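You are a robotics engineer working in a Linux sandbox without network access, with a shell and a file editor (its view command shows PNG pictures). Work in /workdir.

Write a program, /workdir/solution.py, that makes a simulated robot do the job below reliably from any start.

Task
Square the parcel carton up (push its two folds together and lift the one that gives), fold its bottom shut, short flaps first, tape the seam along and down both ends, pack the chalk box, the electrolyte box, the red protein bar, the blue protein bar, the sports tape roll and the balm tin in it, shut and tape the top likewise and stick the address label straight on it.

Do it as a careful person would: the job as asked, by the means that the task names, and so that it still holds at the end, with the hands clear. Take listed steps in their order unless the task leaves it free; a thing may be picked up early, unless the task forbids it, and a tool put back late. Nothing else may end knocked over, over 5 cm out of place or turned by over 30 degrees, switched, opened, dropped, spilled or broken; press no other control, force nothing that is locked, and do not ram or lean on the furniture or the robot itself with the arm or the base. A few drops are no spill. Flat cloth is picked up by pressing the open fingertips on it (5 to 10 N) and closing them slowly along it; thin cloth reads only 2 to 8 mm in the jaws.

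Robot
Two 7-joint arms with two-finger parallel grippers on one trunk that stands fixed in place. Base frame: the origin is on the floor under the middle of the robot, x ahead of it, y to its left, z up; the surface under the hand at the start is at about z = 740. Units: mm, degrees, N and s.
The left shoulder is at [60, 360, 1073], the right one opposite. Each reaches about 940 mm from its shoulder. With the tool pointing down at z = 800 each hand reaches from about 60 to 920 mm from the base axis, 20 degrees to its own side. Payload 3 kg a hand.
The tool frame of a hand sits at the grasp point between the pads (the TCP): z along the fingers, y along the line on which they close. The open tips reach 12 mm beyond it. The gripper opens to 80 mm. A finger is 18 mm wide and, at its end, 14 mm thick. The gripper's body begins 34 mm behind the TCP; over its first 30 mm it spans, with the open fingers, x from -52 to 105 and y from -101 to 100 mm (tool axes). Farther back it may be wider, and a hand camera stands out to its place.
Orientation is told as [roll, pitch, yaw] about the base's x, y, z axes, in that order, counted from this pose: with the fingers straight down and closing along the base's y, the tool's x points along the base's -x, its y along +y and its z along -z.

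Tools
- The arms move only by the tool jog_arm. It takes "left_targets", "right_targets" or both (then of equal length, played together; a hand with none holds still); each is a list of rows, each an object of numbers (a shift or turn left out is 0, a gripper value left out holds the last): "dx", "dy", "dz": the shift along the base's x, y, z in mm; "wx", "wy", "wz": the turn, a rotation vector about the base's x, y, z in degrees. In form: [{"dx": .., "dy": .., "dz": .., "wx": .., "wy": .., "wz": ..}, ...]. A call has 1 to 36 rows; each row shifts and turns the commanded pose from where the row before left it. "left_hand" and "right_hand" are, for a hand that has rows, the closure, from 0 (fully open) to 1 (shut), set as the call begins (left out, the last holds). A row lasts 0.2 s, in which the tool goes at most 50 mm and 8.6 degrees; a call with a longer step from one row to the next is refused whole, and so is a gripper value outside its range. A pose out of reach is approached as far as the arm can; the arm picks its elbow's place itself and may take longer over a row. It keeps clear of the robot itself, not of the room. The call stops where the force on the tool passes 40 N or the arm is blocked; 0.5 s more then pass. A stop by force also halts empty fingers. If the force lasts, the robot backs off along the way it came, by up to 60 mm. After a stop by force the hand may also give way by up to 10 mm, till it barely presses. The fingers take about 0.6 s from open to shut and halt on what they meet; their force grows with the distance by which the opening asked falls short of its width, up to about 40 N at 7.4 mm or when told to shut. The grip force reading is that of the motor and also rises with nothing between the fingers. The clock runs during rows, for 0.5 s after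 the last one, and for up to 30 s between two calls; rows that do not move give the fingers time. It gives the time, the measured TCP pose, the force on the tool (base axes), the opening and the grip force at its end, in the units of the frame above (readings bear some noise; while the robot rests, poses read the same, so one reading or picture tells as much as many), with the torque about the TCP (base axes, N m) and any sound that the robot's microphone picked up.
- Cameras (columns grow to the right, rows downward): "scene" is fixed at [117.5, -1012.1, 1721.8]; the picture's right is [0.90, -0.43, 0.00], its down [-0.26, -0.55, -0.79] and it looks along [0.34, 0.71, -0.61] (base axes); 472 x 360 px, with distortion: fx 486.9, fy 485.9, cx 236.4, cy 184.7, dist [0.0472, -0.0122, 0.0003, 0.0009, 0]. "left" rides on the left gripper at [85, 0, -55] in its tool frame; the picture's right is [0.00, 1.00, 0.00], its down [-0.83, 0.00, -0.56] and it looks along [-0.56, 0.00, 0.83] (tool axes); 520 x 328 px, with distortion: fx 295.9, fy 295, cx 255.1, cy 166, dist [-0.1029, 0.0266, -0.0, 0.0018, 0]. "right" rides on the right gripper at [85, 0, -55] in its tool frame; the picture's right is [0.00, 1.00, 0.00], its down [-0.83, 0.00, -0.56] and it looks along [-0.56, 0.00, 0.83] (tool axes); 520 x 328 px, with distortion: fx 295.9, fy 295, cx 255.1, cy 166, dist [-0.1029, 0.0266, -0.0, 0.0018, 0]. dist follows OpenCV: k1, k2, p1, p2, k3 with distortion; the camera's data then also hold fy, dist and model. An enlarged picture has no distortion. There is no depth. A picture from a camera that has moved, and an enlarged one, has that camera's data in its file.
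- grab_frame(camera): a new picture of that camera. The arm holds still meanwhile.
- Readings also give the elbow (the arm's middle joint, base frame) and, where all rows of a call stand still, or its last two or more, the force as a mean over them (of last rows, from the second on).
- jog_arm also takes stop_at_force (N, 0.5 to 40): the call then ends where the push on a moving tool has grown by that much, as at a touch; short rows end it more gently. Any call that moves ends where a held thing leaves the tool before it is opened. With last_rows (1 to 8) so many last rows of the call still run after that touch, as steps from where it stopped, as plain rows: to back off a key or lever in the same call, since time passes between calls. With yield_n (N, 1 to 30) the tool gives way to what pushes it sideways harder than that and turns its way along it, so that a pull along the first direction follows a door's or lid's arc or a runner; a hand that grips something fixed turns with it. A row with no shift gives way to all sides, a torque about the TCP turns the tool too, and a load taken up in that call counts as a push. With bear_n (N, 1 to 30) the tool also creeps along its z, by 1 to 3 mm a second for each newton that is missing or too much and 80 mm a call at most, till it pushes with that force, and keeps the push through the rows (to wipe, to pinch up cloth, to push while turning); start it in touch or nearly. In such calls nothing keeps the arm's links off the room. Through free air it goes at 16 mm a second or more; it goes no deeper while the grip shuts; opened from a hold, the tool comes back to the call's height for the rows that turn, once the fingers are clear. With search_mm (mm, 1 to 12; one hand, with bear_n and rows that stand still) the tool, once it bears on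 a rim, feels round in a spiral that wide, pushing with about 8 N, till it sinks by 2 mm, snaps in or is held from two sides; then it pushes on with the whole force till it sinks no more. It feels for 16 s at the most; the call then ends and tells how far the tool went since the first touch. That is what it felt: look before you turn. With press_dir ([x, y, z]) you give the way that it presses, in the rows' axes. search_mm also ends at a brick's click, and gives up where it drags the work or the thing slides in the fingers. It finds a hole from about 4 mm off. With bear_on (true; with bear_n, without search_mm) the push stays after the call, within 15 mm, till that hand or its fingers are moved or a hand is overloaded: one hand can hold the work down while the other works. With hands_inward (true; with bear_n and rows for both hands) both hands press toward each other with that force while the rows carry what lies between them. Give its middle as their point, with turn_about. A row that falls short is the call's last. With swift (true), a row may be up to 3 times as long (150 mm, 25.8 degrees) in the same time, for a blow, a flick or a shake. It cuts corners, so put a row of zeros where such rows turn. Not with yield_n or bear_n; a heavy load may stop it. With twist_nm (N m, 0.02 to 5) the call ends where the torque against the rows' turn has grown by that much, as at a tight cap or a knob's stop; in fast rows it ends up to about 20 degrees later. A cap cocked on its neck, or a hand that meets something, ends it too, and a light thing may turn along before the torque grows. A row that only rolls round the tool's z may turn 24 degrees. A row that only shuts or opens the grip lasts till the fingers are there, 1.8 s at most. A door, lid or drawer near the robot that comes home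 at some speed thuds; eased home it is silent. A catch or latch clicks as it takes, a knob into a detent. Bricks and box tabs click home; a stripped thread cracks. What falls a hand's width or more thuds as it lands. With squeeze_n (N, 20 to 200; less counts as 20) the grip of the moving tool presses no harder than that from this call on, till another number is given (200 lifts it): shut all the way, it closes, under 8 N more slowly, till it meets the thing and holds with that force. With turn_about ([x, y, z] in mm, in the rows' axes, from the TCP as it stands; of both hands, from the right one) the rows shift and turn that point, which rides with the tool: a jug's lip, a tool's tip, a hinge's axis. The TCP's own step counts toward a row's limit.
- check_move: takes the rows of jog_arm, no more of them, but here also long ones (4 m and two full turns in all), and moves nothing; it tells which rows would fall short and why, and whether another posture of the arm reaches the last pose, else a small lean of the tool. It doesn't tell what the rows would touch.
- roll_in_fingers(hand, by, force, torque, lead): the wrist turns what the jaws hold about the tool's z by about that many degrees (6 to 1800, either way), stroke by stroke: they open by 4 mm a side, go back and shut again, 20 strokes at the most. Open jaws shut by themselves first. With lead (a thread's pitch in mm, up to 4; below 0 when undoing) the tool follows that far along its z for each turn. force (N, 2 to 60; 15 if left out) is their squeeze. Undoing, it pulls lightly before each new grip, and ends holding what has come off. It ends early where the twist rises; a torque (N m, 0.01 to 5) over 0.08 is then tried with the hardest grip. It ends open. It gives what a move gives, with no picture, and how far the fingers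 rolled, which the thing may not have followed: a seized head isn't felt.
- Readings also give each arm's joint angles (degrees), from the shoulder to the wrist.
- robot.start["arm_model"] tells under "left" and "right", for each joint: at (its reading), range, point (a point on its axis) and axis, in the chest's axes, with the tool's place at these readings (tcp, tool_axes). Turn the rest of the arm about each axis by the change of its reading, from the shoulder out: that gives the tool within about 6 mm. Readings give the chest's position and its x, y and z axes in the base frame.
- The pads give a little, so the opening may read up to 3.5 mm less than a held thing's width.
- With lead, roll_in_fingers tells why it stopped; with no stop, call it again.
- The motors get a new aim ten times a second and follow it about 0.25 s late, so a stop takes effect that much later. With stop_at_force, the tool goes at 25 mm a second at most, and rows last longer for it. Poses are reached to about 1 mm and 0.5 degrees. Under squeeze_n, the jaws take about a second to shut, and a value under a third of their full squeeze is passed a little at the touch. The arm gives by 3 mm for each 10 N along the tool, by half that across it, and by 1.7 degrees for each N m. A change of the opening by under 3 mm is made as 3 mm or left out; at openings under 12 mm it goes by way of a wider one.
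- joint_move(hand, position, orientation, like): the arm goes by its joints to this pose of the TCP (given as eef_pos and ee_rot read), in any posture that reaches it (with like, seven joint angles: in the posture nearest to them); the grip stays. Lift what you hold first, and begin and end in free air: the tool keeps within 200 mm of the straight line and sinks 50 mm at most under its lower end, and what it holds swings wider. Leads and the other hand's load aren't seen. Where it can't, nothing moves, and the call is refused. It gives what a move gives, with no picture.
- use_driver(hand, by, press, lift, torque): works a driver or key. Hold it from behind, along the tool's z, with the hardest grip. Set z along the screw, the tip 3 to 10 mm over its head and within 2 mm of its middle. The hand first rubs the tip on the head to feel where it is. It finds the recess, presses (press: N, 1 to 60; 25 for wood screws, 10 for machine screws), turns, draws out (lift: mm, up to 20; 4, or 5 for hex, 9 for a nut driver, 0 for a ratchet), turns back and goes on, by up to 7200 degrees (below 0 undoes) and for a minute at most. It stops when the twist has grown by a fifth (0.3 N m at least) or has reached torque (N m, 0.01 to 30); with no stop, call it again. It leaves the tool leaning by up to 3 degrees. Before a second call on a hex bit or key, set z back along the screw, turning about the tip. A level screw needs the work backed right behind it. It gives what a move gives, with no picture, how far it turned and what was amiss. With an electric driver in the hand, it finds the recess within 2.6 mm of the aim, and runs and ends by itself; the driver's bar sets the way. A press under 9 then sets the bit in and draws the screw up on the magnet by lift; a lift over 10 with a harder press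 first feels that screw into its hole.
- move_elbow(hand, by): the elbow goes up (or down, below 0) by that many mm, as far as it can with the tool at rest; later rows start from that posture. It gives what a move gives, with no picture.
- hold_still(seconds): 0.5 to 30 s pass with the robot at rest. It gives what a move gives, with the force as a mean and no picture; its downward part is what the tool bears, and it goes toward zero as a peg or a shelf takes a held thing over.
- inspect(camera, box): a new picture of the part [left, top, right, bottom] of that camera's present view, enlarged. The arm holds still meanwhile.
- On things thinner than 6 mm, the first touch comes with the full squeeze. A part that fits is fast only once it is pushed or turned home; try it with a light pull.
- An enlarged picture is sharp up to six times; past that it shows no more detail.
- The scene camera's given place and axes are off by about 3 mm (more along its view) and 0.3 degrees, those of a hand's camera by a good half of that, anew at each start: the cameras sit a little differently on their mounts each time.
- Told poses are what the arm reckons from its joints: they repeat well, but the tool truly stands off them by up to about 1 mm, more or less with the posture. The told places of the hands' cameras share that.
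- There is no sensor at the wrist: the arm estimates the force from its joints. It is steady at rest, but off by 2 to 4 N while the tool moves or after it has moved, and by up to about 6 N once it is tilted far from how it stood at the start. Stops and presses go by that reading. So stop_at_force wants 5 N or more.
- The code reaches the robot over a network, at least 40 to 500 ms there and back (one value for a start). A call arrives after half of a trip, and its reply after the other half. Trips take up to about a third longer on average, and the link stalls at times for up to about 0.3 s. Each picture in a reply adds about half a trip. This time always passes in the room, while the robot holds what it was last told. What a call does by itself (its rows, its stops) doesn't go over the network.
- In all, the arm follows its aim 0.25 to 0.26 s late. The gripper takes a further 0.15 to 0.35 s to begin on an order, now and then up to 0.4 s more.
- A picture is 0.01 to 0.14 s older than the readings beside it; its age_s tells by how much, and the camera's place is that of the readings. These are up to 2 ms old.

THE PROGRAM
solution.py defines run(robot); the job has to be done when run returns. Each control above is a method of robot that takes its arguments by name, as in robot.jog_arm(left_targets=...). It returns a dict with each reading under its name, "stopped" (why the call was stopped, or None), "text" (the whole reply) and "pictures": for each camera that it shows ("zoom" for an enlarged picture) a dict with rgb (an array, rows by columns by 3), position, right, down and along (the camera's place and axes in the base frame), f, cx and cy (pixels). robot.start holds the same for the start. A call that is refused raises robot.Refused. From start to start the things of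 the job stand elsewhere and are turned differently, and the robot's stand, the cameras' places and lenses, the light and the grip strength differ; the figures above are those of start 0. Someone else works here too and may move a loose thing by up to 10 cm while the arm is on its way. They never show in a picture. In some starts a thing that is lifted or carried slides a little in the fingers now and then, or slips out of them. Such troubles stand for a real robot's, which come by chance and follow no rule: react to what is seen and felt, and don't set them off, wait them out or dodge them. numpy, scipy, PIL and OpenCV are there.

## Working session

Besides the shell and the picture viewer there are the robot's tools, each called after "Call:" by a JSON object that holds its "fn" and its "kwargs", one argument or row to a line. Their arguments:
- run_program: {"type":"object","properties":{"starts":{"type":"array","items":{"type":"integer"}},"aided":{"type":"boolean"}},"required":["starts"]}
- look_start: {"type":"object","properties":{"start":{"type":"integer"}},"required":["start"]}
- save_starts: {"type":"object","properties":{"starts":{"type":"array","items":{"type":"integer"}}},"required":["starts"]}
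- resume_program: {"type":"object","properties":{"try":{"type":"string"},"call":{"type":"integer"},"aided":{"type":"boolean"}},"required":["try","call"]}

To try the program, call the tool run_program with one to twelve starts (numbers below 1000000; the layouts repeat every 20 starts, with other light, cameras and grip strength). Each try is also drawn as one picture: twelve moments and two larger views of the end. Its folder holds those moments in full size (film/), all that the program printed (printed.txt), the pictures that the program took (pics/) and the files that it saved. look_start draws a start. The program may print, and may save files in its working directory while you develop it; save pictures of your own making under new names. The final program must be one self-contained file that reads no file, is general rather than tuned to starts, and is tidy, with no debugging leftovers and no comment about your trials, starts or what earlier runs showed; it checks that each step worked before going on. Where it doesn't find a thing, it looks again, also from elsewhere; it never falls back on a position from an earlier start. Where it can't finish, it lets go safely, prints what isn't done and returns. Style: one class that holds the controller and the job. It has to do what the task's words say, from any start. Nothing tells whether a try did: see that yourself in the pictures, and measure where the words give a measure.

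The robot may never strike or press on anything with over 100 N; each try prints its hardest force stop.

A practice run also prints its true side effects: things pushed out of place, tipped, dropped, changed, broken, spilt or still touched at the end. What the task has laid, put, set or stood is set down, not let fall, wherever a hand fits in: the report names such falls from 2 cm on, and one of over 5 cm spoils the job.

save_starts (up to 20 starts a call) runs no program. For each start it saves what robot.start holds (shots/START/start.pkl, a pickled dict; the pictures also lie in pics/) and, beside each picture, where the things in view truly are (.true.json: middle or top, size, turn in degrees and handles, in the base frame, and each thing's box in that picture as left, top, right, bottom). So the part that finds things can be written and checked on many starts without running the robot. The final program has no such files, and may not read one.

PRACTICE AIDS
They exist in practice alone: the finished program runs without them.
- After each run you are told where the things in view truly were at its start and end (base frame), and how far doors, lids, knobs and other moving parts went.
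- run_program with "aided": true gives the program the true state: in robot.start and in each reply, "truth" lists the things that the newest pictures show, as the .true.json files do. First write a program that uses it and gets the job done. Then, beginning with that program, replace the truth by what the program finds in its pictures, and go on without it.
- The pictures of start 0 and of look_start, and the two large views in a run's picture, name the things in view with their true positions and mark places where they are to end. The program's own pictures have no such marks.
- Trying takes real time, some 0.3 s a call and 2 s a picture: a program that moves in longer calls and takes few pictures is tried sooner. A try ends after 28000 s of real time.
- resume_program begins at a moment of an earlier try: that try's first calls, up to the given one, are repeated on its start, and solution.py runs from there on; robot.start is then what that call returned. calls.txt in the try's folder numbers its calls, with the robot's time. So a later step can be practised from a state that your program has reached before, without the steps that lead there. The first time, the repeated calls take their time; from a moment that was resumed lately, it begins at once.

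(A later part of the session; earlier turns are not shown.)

```bash
cd /workdir && sed -n 420,800p src/d_job.py
```

```text
        thing = self.things[name]
        ahead, _, _, half, _, height, _ = thing.bodies[0]
        self.set_jaws(hand, 2 * half + 30)
        for centre, along, across in self.sightings(name, hand):
            poses = way(*max([(side, behind) for side in (1, -1) for behind in (True, False)], key=merit))
            self.swing(hand, poses)
        self.move(**{hand: shifted(poses[1], Z * 30)}, stop_at_force=14)
        self.move(**{hand: poses[1]}, step=8, stop_at_force=14)
        if self.set_jaws(hand, 0, 7, squeeze_n=20) < 10:
            self.things[name] = THINGS[name]
            raise Trouble(f"the {name} does not stand on its edge after all")
        self.trace("pinched")
        self.move(**{hand: poses[2:-1]}, step=10, turn=4, stop_at_force=20, may_stop=True)
        self.trace("tilted")
        self.set_jaws(hand, self.opening(hand) + 18, squeeze_n=200)
        self.move(**{hand: poses[-1]}, step=5)
        self.nudge(hand, Z * 60)
        self.trace("toppled")

    def gun_access(self, pose):
        """The room that the right hand has at the gun's handle, among the other things and within the arm's reach."""
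        room, grip = self.gun_grip(pose)
        if self.things["tape gun"] is OVERTURNED:
            grip = by_the_end(pose, True)
            room = min(6, self.hand_room("right", grip, 60, "tape gun"))
        reach = np.linalg.norm((grip[0] - 210 * grip[1][:, 2] - self.arms["right"].points[0])[:2])
        return min(room, (reach - 240) / 3, (700 - reach) / 3)

    def free_gun(self):
        """Presses on the gun over its roll and slides it to where the hand can take it."""
        def merit(shift):
            points = placed(GUN_HULL * (1, side, 1), pose) + np.linspace(0.4, 1, 4)[:, None, None] * shift
            return (self.gun_access(pose + shift) - 0.03 * np.linalg.norm(shift)
                    + min(10, self.room(points, "tape gun").min(), (points[-1, :12, :2] - self.corners[0]).min()))

        def ease(press):
            way = [press, shifted(press, shift)]
            return (min(15, self.plan("right", way)[0], *[self.hand_room("right", at, 10, "tape gun") for at in way])
                    - 30 * press[1][2, 2])

        pose, side = self.poses["tape gun"], -1 if self.things["tape gun"] is OVERTURNED else 1
        shift = max((level(a) * d for a in range(0, 360, 20) for d in range(30, 301, 30)), key=merit)
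        spot = placed((35, 3 + 5 * side, 58), pose)
        presses = [touching(spot, Z, lean(level(a), tilt)) for a in range(0, 360, 30) for tilt in (0, 25)]
        self.set_jaws("right", 10)
        self.drag("right", "tape gun", max(presses, key=ease), shift)

    def flip_gun(self):
        """Lifts the overturned gun by the end of its handle, so that it hangs, and lays it down on its other side."""
        def way(behind, sense):
            pose, seat = self.poses["tape gun"], self.gun_seat
            grip = by_the_end(pose, behind)
            foot, u = placed((153, -17.5, 0), seat), level(seat[2])
            arc = [(foot - u * 288 * cos(a) + Z * (288 * sin(a) + 29 * cos(a) + max(0, a - 70)),
                    lean(u, 25, not behind)) for a in range(90, -1, -15)]
            halfway = level(pose[2] + (seat[2] - pose[2] + 180) % 360 / 2 - 180 * sense)
            hanging = [self.raised("right", grip, 350), shifted(arc[0], Z * 70)]
            return [grip, shifted(grip, Z * 45), hanging[0],
                    ((hanging[0][0] + hanging[1][0]) / 2, lean(halfway, 0, behind)), hanging[1], *arc]

        def grasp():
            how[:] = max([(behind, sense) for behind in (True, False) for sense in (0, 1)],
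                         key=lambda choice: self.plan("right", way(*choice))[0])
            return way(*how)

        how = []
        self.set_jaws("right", 60)
        self.move(right=self.approach("right", "tape gun", grasp), step=10, stop_at_force=14)
        if not 15 < self.set_jaws("right", 0, 7, squeeze_n=20) < 28:
            raise Trouble("the tape gun is not in the fingers")
        self.fallen.add("tape gun")
        self.move(right=way(*how)[1:3], step=15)
        self.trace("hangs")
        self.move(right=way(*how)[3:6], step=20, turn=5)
        self.trace("turned")
        self.move(right=way(*how)[6:], step=12)
        self.trace("laid")
        self.poses["tape gun"] = self.gun_seat
        self.set_jaws("right", 60, squeeze_n=200)
        self.nudge("right", Z * 60)

    # ---- making room ----

    def choose_site(self):
        """Picks the place for the carton that suits the arms best and has the least in its way."""
        sites = np.array([(x, y, TABLE) for x in range(440, 620, 5) for y in range(-130, 100, 5)])
        room = self.room(sites[:, None] + WORK_ROOM @ rot(Z, SEAM).T, "carton", "tape gun", *ITEMS).min(1)
        loose = sum(np.interp(leeway(name, self.poses[name], sites), [-1, 0, 12], [-weight, -3, 0])
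                    for name, weight in {"tape gun": 16, **dict.fromkeys(ITEMS, 8)}.items())
        x, y = sites.T[:2]
        reach = np.min([x - 475, y + 45, 0.35 * (x - 520) - 18 - y, 600 - x - 0.5 * y, x - self.corners[0, 0] - 140], 0)
        score = (4 * room.clip(None, 4) + room.clip(None, 15) + loose + 4 * reach.clip(None, 0)
                 - 0.002 * ((sites - BEST_SITE) ** 2).sum(1))
        self.site = sites[np.argmax(score)]
        self.trace("site %s room %d reach %d" % (self.site[:2], room[np.argmax(score)], reach[np.argmax(score)]))

    def make_room(self):
        self.set_aside("right", "tape gun")
        for name in ITEMS:
            self.set_aside("left", name)

    def set_aside(self, hand, name):
        """Moves a thing, if it lies in the way of the work."""
        self.recover(hand, name)
        if leeway(name, self.poses[name], self.site[None])[0] < 0:
            if name in ITEMS:
                self.pick(name)
            else:
                self.take_gun()
            self.put_back(hand, self.free_spot(hand))
            self.trace("aside %s %s" % (name, self.poses[name].round()))

    def free_spot(self, hand):
        """The best pose for the thing that a hand carries: on the table, out of the way and within easy reach."""
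        load, base = self.loads[hand], self.arms[hand].points[0]
        outline = (self.outline(hand) @ load.grip[1].T + load.grip[0] - (*load.seat[:2], TABLE)) @ rot(Z, load.seat[2])

        def merit(spot):
            points = placed(outline, spot)
            own = points[-len(load.points):, :2]
            room = min(self.room(points).min(), leeway(load.name, spot, self.site[None])[0],
                       (own - self.corners[0]).min() + 15, (self.corners[1] - own).min(), 35)
            reach = np.linalg.norm((points[0] - base)[:2])
            return room + 3 * min(room, 10) - 0.001 * (reach - 500) ** 2 - 0.05 * abs(spot[2] - load.seat[2])

        def ease(spot):
            grip = moved(load.grip, load.seat, spot)
            return merit(spot) + 2 * min(15, self.plan(hand, [self.raised(hand, grip, 140), grip])[0])

        spots = [vec(x, base[1] + y, load.seat[2] + turn) for x in range(340, 860, 20) for y in range(-240, 241, 20)
                 for turn in ((0,) if load.name in ITEMS else (-60, -30, 0, 30))]
        best = max(sorted(spots, key=merit)[-12:], key=ease)
        self.trace("spot %.0f %.0f" % (merit(best), ease(best) - merit(best)), None)
        return best

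    # ---- erecting the carton ----

    def open_up(self):
        if self.things["carton"] is LYING_TUBE and self.watch()[0] < 10:
            self.expect(FLAT)
        if self.things["carton"] is FLAT or self.poses["carton"][3] < 28:
            self.open_tube()
            if self.watch()[0] < 28:
                raise Trouble("it does not stay open")

    def square_up(self):
        if self.things["carton"] is LYING_TUBE:
            slant = self.poses["carton"][3]
            self.stand_up(0, 1.5 + 87 * sin(slant), 136, STANDING_TUBE, slant + 4)
        for _ in range(3):
            slant, = self.watch()
            if abs(slant - 89) < 6:
                return
            self.true_up(133 if slant < 90 else 60)
        raise Trouble("it does not stay square")

    def open_tube(self):
        """Pushes the folds together, lifts the right one and holds the tube open till the creases keep some set."""
        first, = self.poses["carton"][3:] if len(self.poses["carton"]) > 3 else [2]

        def slide(angle):
            return 168 * (cos(first) - cos(min(angle, 75)))

        def left(angle, press):
            tilt = np.interp(angle, [42, 60, 75, 88], [0, 12, 29, 39])
            clear = np.interp(angle, [12, 30, 75, 88], [2.2, 4, 4, 14])
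            under = max(0, clear + 18 * sin(tilt) - 5) * cos(angle) / sin(angle)
            along = slide(angle) + under - 12 * sin(tilt) - 9 * cos(tilt) + press
            return fold + e * along + Z * (clear + 12 * cos(tilt) + 9 * sin(tilt)), lean(e, tilt)

        def right(angle, press):
            edge = fold + e * (slide(angle) + 240 + 170 * cos(angle)) + Z * (170 * sin(angle) + 1.5)
            return edge + e * (9 - press) + Z * 9, lean(-e, 0)

        def over(height):
            """Both hands above the carton, a little inside its folds."""
            return dict(left=shifted(left(first, 20), Z * (8 + height + 30 * sin(first))),
                        right=shifted(right(first, 20), Z * (8 + height)))

        def squeeze(angles, presses):
            self.move(left=list(map(left, angles, presses)), right=list(map(right, angles, presses)))

        def wanted_shift():
            """How far the flat carton is to go, off the robot's trunk and the gun, to leave room for the hands."""
            centre, e, across = self.place("carton")
            shifts = across * np.sign(across[0]) * max(0, 440 - centre[0]) - np.outer(range(0, 100, 3), e)
            right_fold = centre + e * 205 + np.outer(np.linspace(-135, 135, 19), across)
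            gaps = distance(right_fold + shifts[:, None], THINGS["tape gun"].bodies, self.poses["tape gun"]).min(1)
            return shifts[np.argmax(gaps.clip(None, 35) - np.arange(len(gaps)))] * (first < 10)

        if np.linalg.norm(wanted_shift()) > 8:
            self.drag_carton(0, 10, wanted_shift())
        self.move(**{h: [self.aim[h]] * 3 for h in HANDS}, jaws=dict(left=64, right=6))
        for height in (170, 35):
            for centre, e, _ in self.sightings("carton", *HANDS):
                fold = centre - e * (120 + 85 * cos(first))
                for hand, pose in over(height).items():
                    self.swing(hand, [pose, over(0)[hand]], jog=height < 100)
        if np.linalg.norm(wanted_shift()) > 18:
            raise Trouble("the hands have no room at it")
        self.move(left=[over(5)["left"], shifted(over(5)["left"], -e * 27), left(first, -7)],
                  right=[over(5)["right"], shifted(over(5)["right"], e * 27), right(first, -7)], step=4)
        self.expect(LYING_TUBE, 36, at=(fold + e * (slide(36) + 120 + 85 * cos(36)), heading(e)))
        angles = np.r_[2, 3, 4, 5, 6, 8, 10, 12, np.linspace(15, 75, 20), 78, 81].clip(first)
        for firm in np.arange(9, 16, 1.5):
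            presses = np.interp(angles, [6, 12, 25, 45], [firm, 6, 3, 1.5])
            self.move(left=left(first, presses[0]), right=right(first, presses[0]), step=3)
            if self.last["right_wrist_force"] @ e > 27:
                break
        self.trace("squeezed")
        squeeze(angles[1:], presses[1:])
        self.trace("open")
        self.wait(24)
        squeeze(np.linspace(78, 45, 12), [-2] * 12)
        self.trace("back")
        self.nudge("left", -e * 45, step=4)
        self.move(left=shifted(self.aim["left"], Z * 200), right=shifted(self.aim["right"], Z * 130 + e * 15))

    def stand_up(self, ahead, rise, half, *form):
        """Pinches the upper long flap of the lying carton and turns it up, so that the carton stands at the site.

        The middle of its walls lies ahead of its outline's middle and rises above the table by these lengths,
        and half is how far it reaches beyond them, away from the robot. It ends in the given form.
        """
        def path(skew, side):
            tool = frame(rot(Z, skew) @ -near, Z * side)
            middle = centre - near * ahead + Z * rise
            grip = middle + e * 35 + near * 112 + Z * (rise - 1.75)
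            pinch = grip + Z * max(0, TABLE + 114 - grip[2]), tool
            poses = [shifted(pinch, Z * 150 - tool[:, 2] * 65), shifted(pinch, -tool[:, 2] * 65), pinch]
            for k in np.linspace(0, 1, 13):
                turn = rot(Z, wrap(SEAM - heading(-e)) * k * k) @ rot(-e, 90 * k)
                height = 70 + half * sin(90 * k) + rise * cos(90 * k)
                x, y, _ = middle + (self.site - middle) * k
                at = vec(max(x, self.site[0]), y, TABLE + height)
                poses.append((at + turn @ (grip - middle), turn @ tool))
            return poses + [shifted(poses[-1], -Z * 62)]

        centre, e, near = self.place("carton")
        hand, *how = max((("left", 0, 1), ("left", -15, 1), ("left", 0, -1), ("right", 15, 1), ("right", 0, -1)),
                         key=lambda c: self.plan(c[0], path(*c[1:]))[0])
        self.set_jaws(hand, 80)
        for centre, e, near in self.sightings("carton", hand, HANDS[hand == "left"]):
            way = path(*how)
            self.swing(hand, way)
        self.move(**{hand: way[1]})
        self.move(**{hand: way[2]}, step=20)
        if not 1 < self.set_jaws(hand, 0) < 8:
            raise Trouble("the flap is not in the fingers")
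        self.trace(hand + " pinched")
        self.move(**{hand: way[3:10]}, step=20, turn=5)
        self.expect(*form, at=(self.site, SEAM))
        self.move(**{hand: way[10:]}, step=20, turn=5)
        self.trace("turned")
        self.nudge(hand, -Z * 8, step=3)
        self.set_jaws(hand, 40)
        self.nudge(hand, Z * 50, step=25)
        self.nudge(hand, Z * 50, may_stop=True)
        self.trace("stands")

    def true_up(self, past):
        """Pinches both short flaps of the standing tube and shears it past square, so that it ends square."""
        def pinch(hand, angle, share):
            side = 1 if hand == "left" else -1
            along = rot(Z, wrap(SEAM - heading(s)) * share) @ s
            outward = side * rot(Z, angle - 90) @ along
            middle = centre + (self.site - centre) * share
            return middle + side * 120 * along + 1.5 * outward + Z * 252, frame(-Z, side * outward)

        self.move(**{h: [self.aim[h]] * 3 for h in HANDS}, jaws=dict(left=70, right=70))
        for centre, s, _ in self.sightings("carton", *HANDS):
            slant = self.poses["carton"][3]
            for h in HANDS:
                self.swing(h, [shifted(pinch(h, slant, 0), Z * 90), pinch(h, slant, 0), pinch(h, past, 1)])
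        self.move(**{h: pinch(h, slant, 0) for h in HANDS}, step=15)
        self.move(**{h: [self.aim[h]] * 4 for h in HANDS}, jaws=dict(left=0, right=0))
        self.trace("pinched")
        if all(1 < self.opening(h) < 8 for h in HANDS):
            self.move(**{h: [pinch(h, *at) for at in np.linspace((slant, 0), (past, 1), 24)] for h in HANDS}, step=10)
            self.wait(27 if past > 90 else 3)
            self.move(**{h: [pinch(h, a, 1) for a in np.linspace(past, 87, 12)] for h in HANDS}, step=10)
            self.expect(STANDING_TUBE, 87, at=(self.site, SEAM))
        self.move(**{h: [self.aim[h]] * 4 for h in HANDS}, jaws=dict(left=40, right=40))
        self.move(**{h: shifted(self.aim[h], Z * 80) for h in HANDS})
        self.trace("square")

    # ---- folding ----

    def fold(self, top):
        """Folds the upper end shut, short flaps first; the left hand stays on the long flaps."""
        if self.things["carton"] is not HALF_OPEN[top]:
            self.expect(OPEN[top], 0, 0, 0, 0)
            self.watch()
            self.fold_short(top)
            self.expect(HALF_OPEN[top], 0, 0)
        self.fold_long(top, *self.watch())

    def fold_short(self, top):
        """Bends both short flaps in at once, well past level, and holds them there till they keep their set."""
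        def pose(hand, angle, gap=0):
            inward = -s if hand == "left" else s
            z, outer = inward * sin(42) - Z * cos(42), Z * sin(angle) - inward * cos(angle)
            hinge = centre - inward * 121.5 + far * 22 + Z * (top - 6)
            spot = hinge + np.interp(angle, [0, 70, 135], [70, 58, 42]) * (Z * cos(angle) + inward * sin(angle))
            return touching(spot + (2 + gap) * outer, outer, frame(z, np.cross(z, -far)))

        angles = np.linspace(0, 125, 22)
        self.move(**{h: [self.aim[h]] * 3 for h in HANDS}, jaws=dict(left=0, right=0))
        for centre, s, far in self.sightings("carton", *HANDS):
            for h in HANDS:
                self.swing(h, [shifted(pose(h, 0, 70), Z * 100)] + [pose(h, a) for a in angles[::7]])
        self.move(**{h: [pose(h, 0, 70), pose(h, 0, 20)] for h in HANDS})
        self.move(**{h: [pose(h, a) for a in angles] for h in HANDS}, step=15)
        self.trace("short")
        self.wait(20)
        self.move(left=shifted(self.aim["left"], Z * 170 + s * 80), right=shifted(self.aim["right"], Z * 170 - s * 80),
                  step=25)
        self.trace("shortoff")

    def astride(self, top, height):
        """The left hand's pose over both long flaps, near the left end of the seam."""
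        centre, s, _ = self.place("carton")
        return centre + s * 85 + Z * (top + 14.7 + height), lean(-s, 25)

    def fold_long(self, top, near_angle, far_angle):
        """Holds the short flaps down, creases each long flap by its end and leaves the left hand holding all shut."""
        def hold(height):
            return centre + Z * (top + 7.5 + height), lean(-far, 24, False)

        def pinch(side, angle, out=0):
            turn = rot(s, -angle * side)
            return centre + far * 87 * side + Z * (top - 2) - s * (98 + out) + turn @ Z * 68, turn @ lean(s, 70, False)

        def crease(side, start, end):
            self.move(right=[pinch(side, angle) for angle in np.linspace(start, end, 8)[1:]], step=15)

        def grasp(side, angle):
            self.move(right=pinch(side, angle, 50), jaws=dict(right=44))
            self.move(right=pinch(side, angle), step=20)
            if not 1 < self.set_jaws("right", 0) < 8:
                raise Trouble("the long flap is not in the fingers")

        def let_go(side, angle):
            self.set_jaws("right", 30)
            self.move(right=pinch(side, angle, 55), step=15)

        self.move(**{h: [self.aim[h]] * 3 for h in HANDS}, jaws=dict(left=80, right=44))
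        for centre, s, far in self.sightings("carton", *HANDS):
            self.swing("left", [hold(130), hold(0), self.astride(top, 130), self.astride(top, 0)])
            self.swing("right", [shifted(pinch(-1, 0, 90), Z * 40), *[pinch(k, a) for k in (-1, 1) for a in (0, 68)]])
        grasp(-1, near_angle)
        if near_angle < 20:
            self.move(left=hold(45))
            self.move(left=hold(0), step=8)
            self.trace("hold")
            crease(-1, near_angle, 40)
            self.move(left=shifted(hold(60), s * 10 + far * 15))
        self.move(left=[shifted(hold(130), s * 60 + far * 20), self.astride(top, 130)])
        crease(-1, 40, 68)
        self.wait(15)
        crease(-1, 68, 40)
        let_go(-1, 40)
        self.poses["carton"][3] = 38
        self.trace("f1")
        grasp(1, far_angle)
        crease(1, far_angle, 68)
        self.wait(5)
        crease(1, 68, 45)
        self.move(left=self.astride(top, 75))
        self.move(left=self.astride(top, 44), step=8)
        self.trace("f2")
        let_go(1, 45)
        self.press_shut(top)
        self.nudge("right", Z * 100 - s * 60)
        self.trace("shut")

    def press_shut(self, top):
        self.move(left=self.astride(top, 0), step=6, jaws=dict(left=66))
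        self.move(left=self.astride(top, -7), step=3)
        self.expect(SHUT[top])
```

```bash
cd /workdir && sed -n 800,1194p src/d_job.py
```

```text
    # ---- taping ----

    def seal(self, top):
        """Tapes the seam, puts the gun down and checks the strip."""
        if not self.taped:
            self.recover("right", "tape gun")
            self.hold_shut(top)
            self.take_gun()
            self.tape(top)
            self.taped = True
            self.put_gun_away(top)
        self.taped = False
        self.check_tape(top)

    def hold_shut(self, top):
        """Sees that the left hand holds the long flaps down, with the carton at the site."""
        if self.pose("left")[0][2] > TABLE + top + 30:
            self.expect(HALF_OPEN[top], 60, 60)
            self.watch()
            self.set_jaws("left", 80)
            self.swing("left", [self.astride(top, 130), self.astride(top, 0)])
            self.move(left=self.astride(top, 60), step=15)
            self.press_shut(top)
        astray = self.place("carton")[0] - self.site
        if np.linalg.norm(astray) > 30:
            self.set_aside("right", "tape gun")
            self.nudge("left", -astray, step=5)
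            self.poses["carton"] = self.poses["carton"] - astray
            self.trace("reseated")
        centre, s, far = self.place("carton")
        self.swing("right", [viewpoint(centre + Z * top * 0.7, unit(s + far * 0.6), 35, 380)])
        self.find("carton", "left", "right")

    def put_gun_away(self, top):
        """Lays the gun down: where it belongs, if it is not in the way there or if the top is taped."""
        load, centre = self.loads["right"], self.place("carton")[0]
        aside = top == ON_LEGS and leeway("tape gun", self.gun_home, self.site[None])[0] < 0
        seat = self.free_spot("right") if aside else self.gun_home
        self.swing("right", [self.raised("right", moved(load.grip, load.seat, seat), h) for h in (200, 45, 0)])
        shifts = np.outer(range(0, 130, 10), Y)
        room = leeway("tape gun", seat, centre + shifts, OUTLINE, SHUT[top])
        if top == UPRIGHT and room[0] < 5:
            self.drag_carton(85, top, shifts[np.argmax(room.clip(None, 15))])
        self.park("left")
        self.put_back("right", seat)
        if not aside:
            self.gun_home = None

    def return_gun(self):
        if self.gun_home is not None:
            self.take_gun()
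            self.put_gun_away(UPRIGHT)

    def check_tape(self, top):
        """Sees that the carton stays shut, with tape all along its seam and down both ends."""
        centre, s, _ = self.place("carton")
        for hand, inward in zip(HANDS, (-s, s)):
            self.swing(hand, [viewpoint(centre + Z * top, inward, 50, 480)], PARK_POSTURE)
        views = [self.look(h) for h in HANDS]
        if not self.sight("carton", views):
            raise Trouble("the flaps do not stay shut")
        stations = np.array([(123, top - down) for down in (40, 30, 20, 10)] + [(a, top) for a in range(112, -1, -8)])
        contrast = [taped(view, stations * (side, 1), self.poses["carton"]) for view, side in zip(views, (1, -1))]
        self.trace("tape " + " | ".join(" ".join("%.0f" % (100 * x) for x in c) for c in contrast))
        if np.min(contrast) < 0.15:
            raise Trouble("the strip is not whole")

    def gun_grip(self, pose):
        """The room that the hand has at the gun in a pose, and its grip, which may be off the handle's middle."""
        grips = [(placed(GUN_GRIP + Y * off, pose), rot(Z, pose[2]) @ GUN_TOOL) for off in (0, 8, -8, 16, -16, 23, -23)]
        rooms = [min(6, self.hand_room("right", grip, 80, "tape gun")) for grip in grips]
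        return max(rooms), grips[np.argmax(rooms)]

    def take_gun(self):
        """Lifts the tape gun by its handle, which comes to rest against the hand."""
        def off_middle(grip):
            return (grip[0] - placed(GUN_GRIP, self.poses["tape gun"])) * (1, 1, 0)

        def grasp():
            grip = self.gun_grip(self.poses["tape gun"])[1]
            self.set_jaws("right", min(80, 50 + 2 * np.linalg.norm(off_middle(grip))), 2)
            return [grip]

        self.recover("right", "tape gun")
        grip = self.approach("right", "tape gun", grasp)
        self.move(right=grip, step=10, stop_at_force=14)
        self.set_jaws("right", 0, 6, squeeze_n=200)
        self.gun_seat = self.poses["tape gun"] = self.poses["tape gun"] + off_middle(grip)
        if self.gun_home is None:
            self.gun_home = self.gun_seat
        self.lift("right", "tape gun", grip, GUN_HULL, 22)
        self.trace("lifted", None)

    def roller_in_hand(self):
        """Where the gun's roller is, in the tool's axes; a look at the gun tells if it has slid in the fingers."""
        if not self.holds("right"):
            raise Trouble("the tape gun is not in the fingers")
        load = self.loads["right"]
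        quality, seat = fit([carried(self.look("right"), self.pose("right"), load.grip)], HELD_GUN, vec(*load.seat, 0))
        slid = vec((seat[:3] - load.seat) @ level(load.seat[2]), 0, -seat[3])
        self.trace("inhand %.2f %s" % (quality, slid.round(1)), "right")
        return (GUN_ROLLER - GUN_GRIP + slid * (quality > 0.85)) @ GUN_TOOL

    def tape(self, top):
        """Rolls the gun up the right end, along the seam and down the left end, and cuts the tape there.

        On the ends, the wrist twists on to press the roller; more and more, since the handle prises the jaws open.
        """
        centre, s, far = self.place("carton")

        def gun(along, height, slant, twist=0):
            u, v = s * sin(slant) - Z * cos(slant), -s * cos(slant) - Z * sin(slant)
            tool = np.column_stack([u, v, np.cross(u, v)]) @ GUN_TOOL
            return centre + s * along + Z * (top + height) - tool @ roller, rot(far, twist) @ tool

        def brace(height):
            return centre + far * 76 + s * 60 + Z * (top + 15 + height), lean(-far, 36)

        def roll(step, *stations):
            """Moves the roller on straight lines through (along, height, slant, twist) stations."""
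            poses = []
            for station in stations:
                n = int(np.ceil(max(abs(vec(*station) - at) / (step, step, 3, 1.5)))) or 1
                poses += [gun(*p) for p in np.linspace(at, station, n + 1)[1:]]
                at[:] = station
            self.move(right=poses)
            return self.last["right_wrist_force"][2]

        wall = 123.3 + 12
        at = vec(-wall - 40, 60, 12, 0)
        roller = (GUN_ROLLER - GUN_GRIP) @ GUN_TOOL
        self.swing("right", [gun(*at), gun(-wall, -50, 12, 8), gun(-wall, 12, 12), gun(0, 12, 0), gun(wall, 12, -48),
                             gun(wall, -50, -52, -12), gun(wall + 10, -50, -26)], TAPE_POSTURE)
        roller = self.roller_in_hand()
        roll(30, (-wall - 40, -50, 12, 0), (-wall - 8, -50, 12, 0))
        roll(3, (-wall, -50, 12, 0), (-wall, -50, 12, 6))
        self.trace("wall", None)
        roll(4, (-wall, -2, 12, 10.5))
        self.trace("up", None)
        free = roll(4, (-wall + 1, 5, 12, 7), (-wall + 2, 13, 12, 1), (-wall + 8, 16, 12, 0), (-wall + 20, 16, 12, 0))
        self.trace("over", None)
        height = next((h for h in np.arange(13.5, -6, -1.5) if roll(3, (-wall + 20, h, 12, 0)) > free + 6), None)
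        if height is None:
            raise Trouble("the roller does not meet the top")
        roller, at[1] = roller + GUN_TOOL[0] * (height - 9), 9
        self.trace("felt %.1f" % height, None)
        roll(10, (-20, 8.5, 5, 0))
        self.trace("top", None)
        self.move(left=shifted(self.astride(top, 70), s * 40))
        self.swing("left", [shifted(brace(70), s * 30), brace(0)], BRACE_POSTURE)
        self.move(left=brace(15))
        self.move(left=brace(-8), step=4)
        self.trace("brace", None)
        roll(10, (30, 8.5, -13, 0), (wall - 18, 6, -46, 0))
        self.trace("end", None)
        for wide in wall + vec(0, 4, 8):
            roll(4, (wall - 7, 8, -48, 0), (wide - 1, 10, -48, 0), (wide + 3, 2, -48, 0), (wide, -8, -47.5, -2.5))
            borne = roll(4, (wall, -15, -47.5, -6))
            self.trace("corner", None)
            if borne < free + 10:
                break
        roll(4, (wall, -50, -47.5, -18))
        self.trace("down", None)
        roll(4, (wall + 1, -50, -40, -13), (wall + 7, -50, -26, -9))
        self.trace("cut", None)
        roll(6, (wall + 22, -50, -30, -4))
        roll(30, (wall + 14, -5, -44, 0), (wall + 8, 26, -44, 0), (wall - 20, 32, -44, 0), (30, 50, -15, 0))
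        self.trace("away", None)
        self.nudge("left", Z * 80 + far * 20)

    # ---- turning over ----

    def turn_over(self):
        if self.things["carton"] is SHUT[ON_LEGS]:
            self.tip_over()
        if self.things["carton"] is ON_ITS_SIDE:
            self.watch()
            self.stand_up(42, 88.5, 53, OPEN[UPRIGHT], 0, 0, 0, 0)
        self.watch()

    def tip_over(self):
        """Clamps the carton by its end walls and lays it on its side, with the open end toward the robot."""
        def clamp(hand, share, gap, lift=0):
            """The right hand's open fingers turn the carton; a corner of the left hand's shut ones is the pivot."""
            swivel = rot(Z, wrap(SEAM - 5 - heading(s)) * share)
            along, turn = swivel @ s, swivel @ rot(s, 90 * share)
            middle = centre + (goal - centre) * share + Z * (136.5 * cos(90 * share) + 88.5 * sin(90 * share) + lift)
            axle = middle + turn @ (Z * 5 - far * 42)
            if hand == "left":
                return touching(axle + along * (123.3 + gap), along, rot(s, 42) @ lean(rot(Z, -7) @ -s, 48, False))
            return axle - along * (123.3 + 13.3 + gap), turn @ rot(s, -42) @ lean(s, 81, False)

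        goal = self.site + level(SEAM - 95) * 42
        self.move(**{h: [self.aim[h]] * 3 for h in HANDS}, jaws=dict(left=0, right=50))
        for centre, s, far in self.sightings("carton", *HANDS):
            ways = {h: [clamp(h, k, -6, 12) for k in np.linspace(0, 1, 16)] for h in HANDS}
            for h in HANDS:
                self.swing(h, [clamp(h, 0, 40, 90)] + ways[h][::5])
        self.move(**{h: [clamp(h, 0, 25, 20), clamp(h, 0, 15)] for h in HANDS}, step=20)
        self.move(**{h: clamp(h, 0, -6) for h in HANDS}, step=3)
        self.trace("clamped")
        self.move(**{h: ways[h][:8] for h in HANDS}, step=15, turn=5)
        self.expect(ON_ITS_SIDE, at=(self.site, SEAM - 185))
        self.move(**{h: ways[h][8:] for h in HANDS}, step=15, turn=5)
        self.trace("tipped")
        self.move(**{h: clamp(h, 1, -6) for h in HANDS}, step=3)
        self.move(**{h: clamp(h, 1, 15) for h in HANDS}, step=4)
        self.move(**{h: clamp(h, 1, 60, 120) for h in HANDS}, step=25)
        self.trace("lies")

    # ---- packing ----

    def pack(self, name):
        if name in self.dropped and self.lies_inside(name):
            return self.poses.pop(name, None)
        if "left" not in self.loads:
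            self.pick(name)
        self.dropped.add(name)
        self.put_in(name)
        if not self.lies_inside(name):
            raise Trouble("it is not to be seen in the carton")

    def lies_inside(self, name):
        """Looks into the carton from above and tells if an item's colour shows there."""
        centre, _, far = self.place("carton")
        self.swing("left", [viewpoint(centre + Z * 50, far, 3, 400)])
        view = self.look("left")
        part = share(view, [block(200, 140, 20, 60)], self.poses["carton"], ITEMS[name].colour)
        self.inside(name, view, part)
        return part > 0.004

    def look_round(self, name):
        """Looks from above at an item and at those near it."""
        spot = self.place(name)[0]
        self.swing("left", [overlook(np.maximum(spot, (450, -np.inf, 0)))])
        view = self.look("left")
        for other in ITEMS:
            if other in self.poses and np.linalg.norm(self.place(other)[0] - spot) < 180:
                self.sight(other, [view])

    def access(self, name, pose):
        """The room that the left hand has at an item, among the other things and beside the arm's own base."""
        return min(max(self.hand_room("left", grip, ITEMS[name].width + 26, name) for grip in grips(name, pose)),
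                   np.linalg.norm((pose - self.arms["left"].points[0])[:2]) - 330)

    def pick(self, name):
        """Lifts an item by its narrow sides."""
        def merit(grip):
            return (3 * min(10, self.hand_room("left", grip, width + 26, name))
                    + min(20, self.plan("left", [shifted(grip, Z * 45), grip])[0])
                    + 2 * grip[1][:, 0] @ self.aim["left"][1][:, 0])

        width = ITEMS[name].width
        if name not in self.poses:
            self.fallen.add(name)
        self.recover("left", name)
        self.look_round(name)
        for _ in range(3):
            if self.access(name, self.poses[name]) < 0:
                self.rake(name)
        self.set_jaws("left", width + 26)
        grip = self.approach("left", name, lambda: [max(grips(name, self.poses[name]), key=merit)])
        self.trace("room %d" % self.hand_room("left", grip, width + 26, name), None)
        self.move(left=grip, step=10, stop_at_force=14)
        if abs(self.set_jaws("left", 0, 7, squeeze_n=20) - ITEMS[name].height) < 4:
            self.things[name] = FORMS[name][1]
            raise Trouble(f"the {name} stands on its edge")
        self.lift("left", name, grip, THINGS[name].shape()[0], width - 1)

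    def rake(self, name):
        """Draws an item over the table with the fingertips, if the hand then has more room to take it."""
        def stroke(shift):
            behind = ((outline - centre) @ unit(shift)).min() - 14
            start = centre + unit(shift) * behind + Z * 26, lean(-unit(shift), 30, False)
            return [self.raised("left", start, 130), shifted(start, Z * 45), start, shifted(start, shift)]

        def merit(shift):
            goal = (centre + shift)[:2]
            access = min(self.access(name, vec(*goal, yaw)) for yaw in (self.poses[name][2], heading(shift) + 90))
            room = min(self.room(outline + np.linspace(0.3, 1, 5)[:, None, None] * shift, name).min(),
                       *[self.hand_room("left", pose, 14, name) for pose in stroke(shift)[2:]],
                       (goal - self.corners[0]).min() - 45, (self.corners[1] - goal).min() - 45)
            return min(access, 20) + 2 * min(room, 8) - 0.03 * np.linalg.norm(shift)

        self.set_jaws("left", 14)
        for centre, _, _ in self.sightings(name, "left"):
            outline = placed(np.vstack([THINGS[name].shape()[0] * (k, 1, 1) for k in (0, 0.5, 1)]), self.poses[name])
            shifts = sorted((level(a) * d for a in range(0, 360, 15) for d in range(40, 181, 20)), key=merit)
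            shift = max(shifts[-16:], key=lambda by: merit(by) + 3 * min(10, self.plan("left", stroke(by))[0]))
            if merit(shift) < self.access(name, self.poses[name]) + 20:
                return
            self.swing("left", stroke(shift))
        self.trace("rake %s merit %d plan %d" % (shift.round(), merit(shift), self.plan("left", stroke(shift))[0]), None)
        self.move(left=stroke(shift)[1])
        self.move(left=stroke(shift)[2], step=8, stop_at_force=12)
        self.move(left=stroke(shift)[3], step=8, stop_at_force=12, may_stop=True)
        self.nudge("left", Z * 60 - unit(shift) * 8, step=20)
        self.move(left=self.raised("left", self.aim["left"], 130))
        self.poses[name] = self.poses[name] + shift
        self.look_round(name)

    def put_in(self, name):
        """Sets the item in the left hand down on its pile."""
        it = ITEMS[name]

        def at(height, inward=0):
            return centre + far * it.side * (it.reach - inward) + Z * height, lean(far * it.side, it.tilt)

        low = it.floor + max(it.height - 4, 17) + 1.5
        for centre, _, far in self.sightings("carton", *HANDS):
            self.swing("left", [at(330), at(low)])
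        if not self.holds("left"):
            raise Trouble("it is not in the fingers")
        self.move(left=at(225, 14))
        why = self.move(left=[at(168, 14), at(166), at(low)], step=8, stop_at_force=10, may_stop=True)
        self.trace("in %s %.1f" % (bool(why), self.pose("left")[0][2] - TABLE - low), "left")
        if self.pose("left")[0][2] > TABLE + low + 15:
            raise Trouble("it does not go down")
        self.release("left", it.width + 16)
        self.move(left=[at(168), at(230)], step=15)
        self.move(left=at(330))

    # ---- the label ----

    def take_label(self):
        """Scoops the label's free end up with the lower finger, pinches it and lifts it off the feeder."""
        def grasp(side, skew):
            tool = frame(d * cos(54) - Z * sin(54), Z * side) @ rot(Y, skew)
            return centre - d * 35 + Z * 76.5 - tool[:, 2] * 12, tool

        def way(how):
            return [shifted(grasp(*how), by) for by in (Z * 65 - d * 24, -d * 24, 0, Z * 19 + d * 5, Z * 110)]

        def merit(how):
            return (min(15, self.plan("right", way(how))[0]) - abs(how[1]) / 5
                    + min(10, self.hand_room("right", way(how)[1], 36, "label")))

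        self.set_jaws("right", 36)
        centre, d, _ = self.place("label")
        how = max([(side, skew) for side in (1, -1) for skew in (0, 20, -20)], key=merit)
        for centre, d, _ in self.sightings("label", "right"):
            self.swing("right", way(how))
        self.move(right=way(how)[1], step=20)
        self.move(right=way(how)[2:4], step=4)
        self.trace("scooped", "right")
        self.set_jaws("right", 0)
        self.trace("label %d %d" % how, "right")
        self.move(right=way(how)[4], step=5)
        left_over = share(self.look("right"), THINGS["label"].shape(), self.poses["label"], "white")
        self.trace("peeled %.2f" % left_over, "right")
        if left_over > 0.5:
            raise Trouble("it stays on the feeder")
        self.loads["right"] = Load("label", self.poses["label"], grasp(*how), block(50, 50, 20, 110), 0)

    def stick_label(self):
        """Lays the label on the near flap, along the seam, presses it down all over and sees that it lies straight."""
        def hold(height):
            back = np.interp(height, [34, 50, 70, 85], [103, 98, 86, 73.5])
            load = self.loads["right"]
            tool = rot(far, 54 - 40) @ rot(Z, heading(s) - load.seat[2]) @ load.grip[1]
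            return middle + s * (62 - back) + Z * height + 12 * (s * cos(40) - Z * sin(40) - tool[:, 2]), tool

        def dab(along, height):
            return middle + s * along + Z * (14.9 + height), lean(-s, 30)

        self.set_jaws("left", 30)
        for centre, s, far in self.sightings("carton", "left"):
            middle = centre - far * 43.5 + Z * UPRIGHT
            if "right" in self.loads:
                self.swing("right", [hold(130), hold(34)])
            self.swing("left", [dab(130, 90), dab(45, 0), dab(-50, 0)])
        self.trace("over", "left")
        if "right" in self.loads:
            self.move(right=[hold(h) for h in (85, 70, 50, 34)], step=6)
            self.move(left=dab(42, 15))
            self.move(left=dab(42, -3), step=3)
            self.trace("press", "left")
            self.release("right", 16)
            self.nudge("right", -s * 32 + Z * 8, step=3)
            self.nudge("right", -s * 60 + Z * 80)
        for opening in (4, 30, 50):
            self.move(left=[dab(45, 8)] * 3, jaws=dict(left=opening), step=20)
            self.move(left=[dab(along, h) for along in np.linspace(45, -50, 7) for h in (5, 1, -3, -3, 5)], step=20)
        self.nudge("left", Z * 100 + s * 40)
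        self.watch()
        quality, pose = fit([self.look(h) for h in HANDS], STUCK_LABEL, vec(*middle[:2], heading(s)))
        self.trace("end q%.2f s %.1f far %.1f turn %.1f" % (quality, (pose - self.place("carton")[0]) @ s,
                   (pose - self.place("carton")[0]) @ far, pose[2] - self.poses["carton"][2]), "left")
        if quality < 0.8 or abs(wrap(pose[2] - self.poses["carton"][2], 180)) > 6:
            raise Trouble("it does not lie flat and straight")


def run(robot):
    Packer(robot).run()
```

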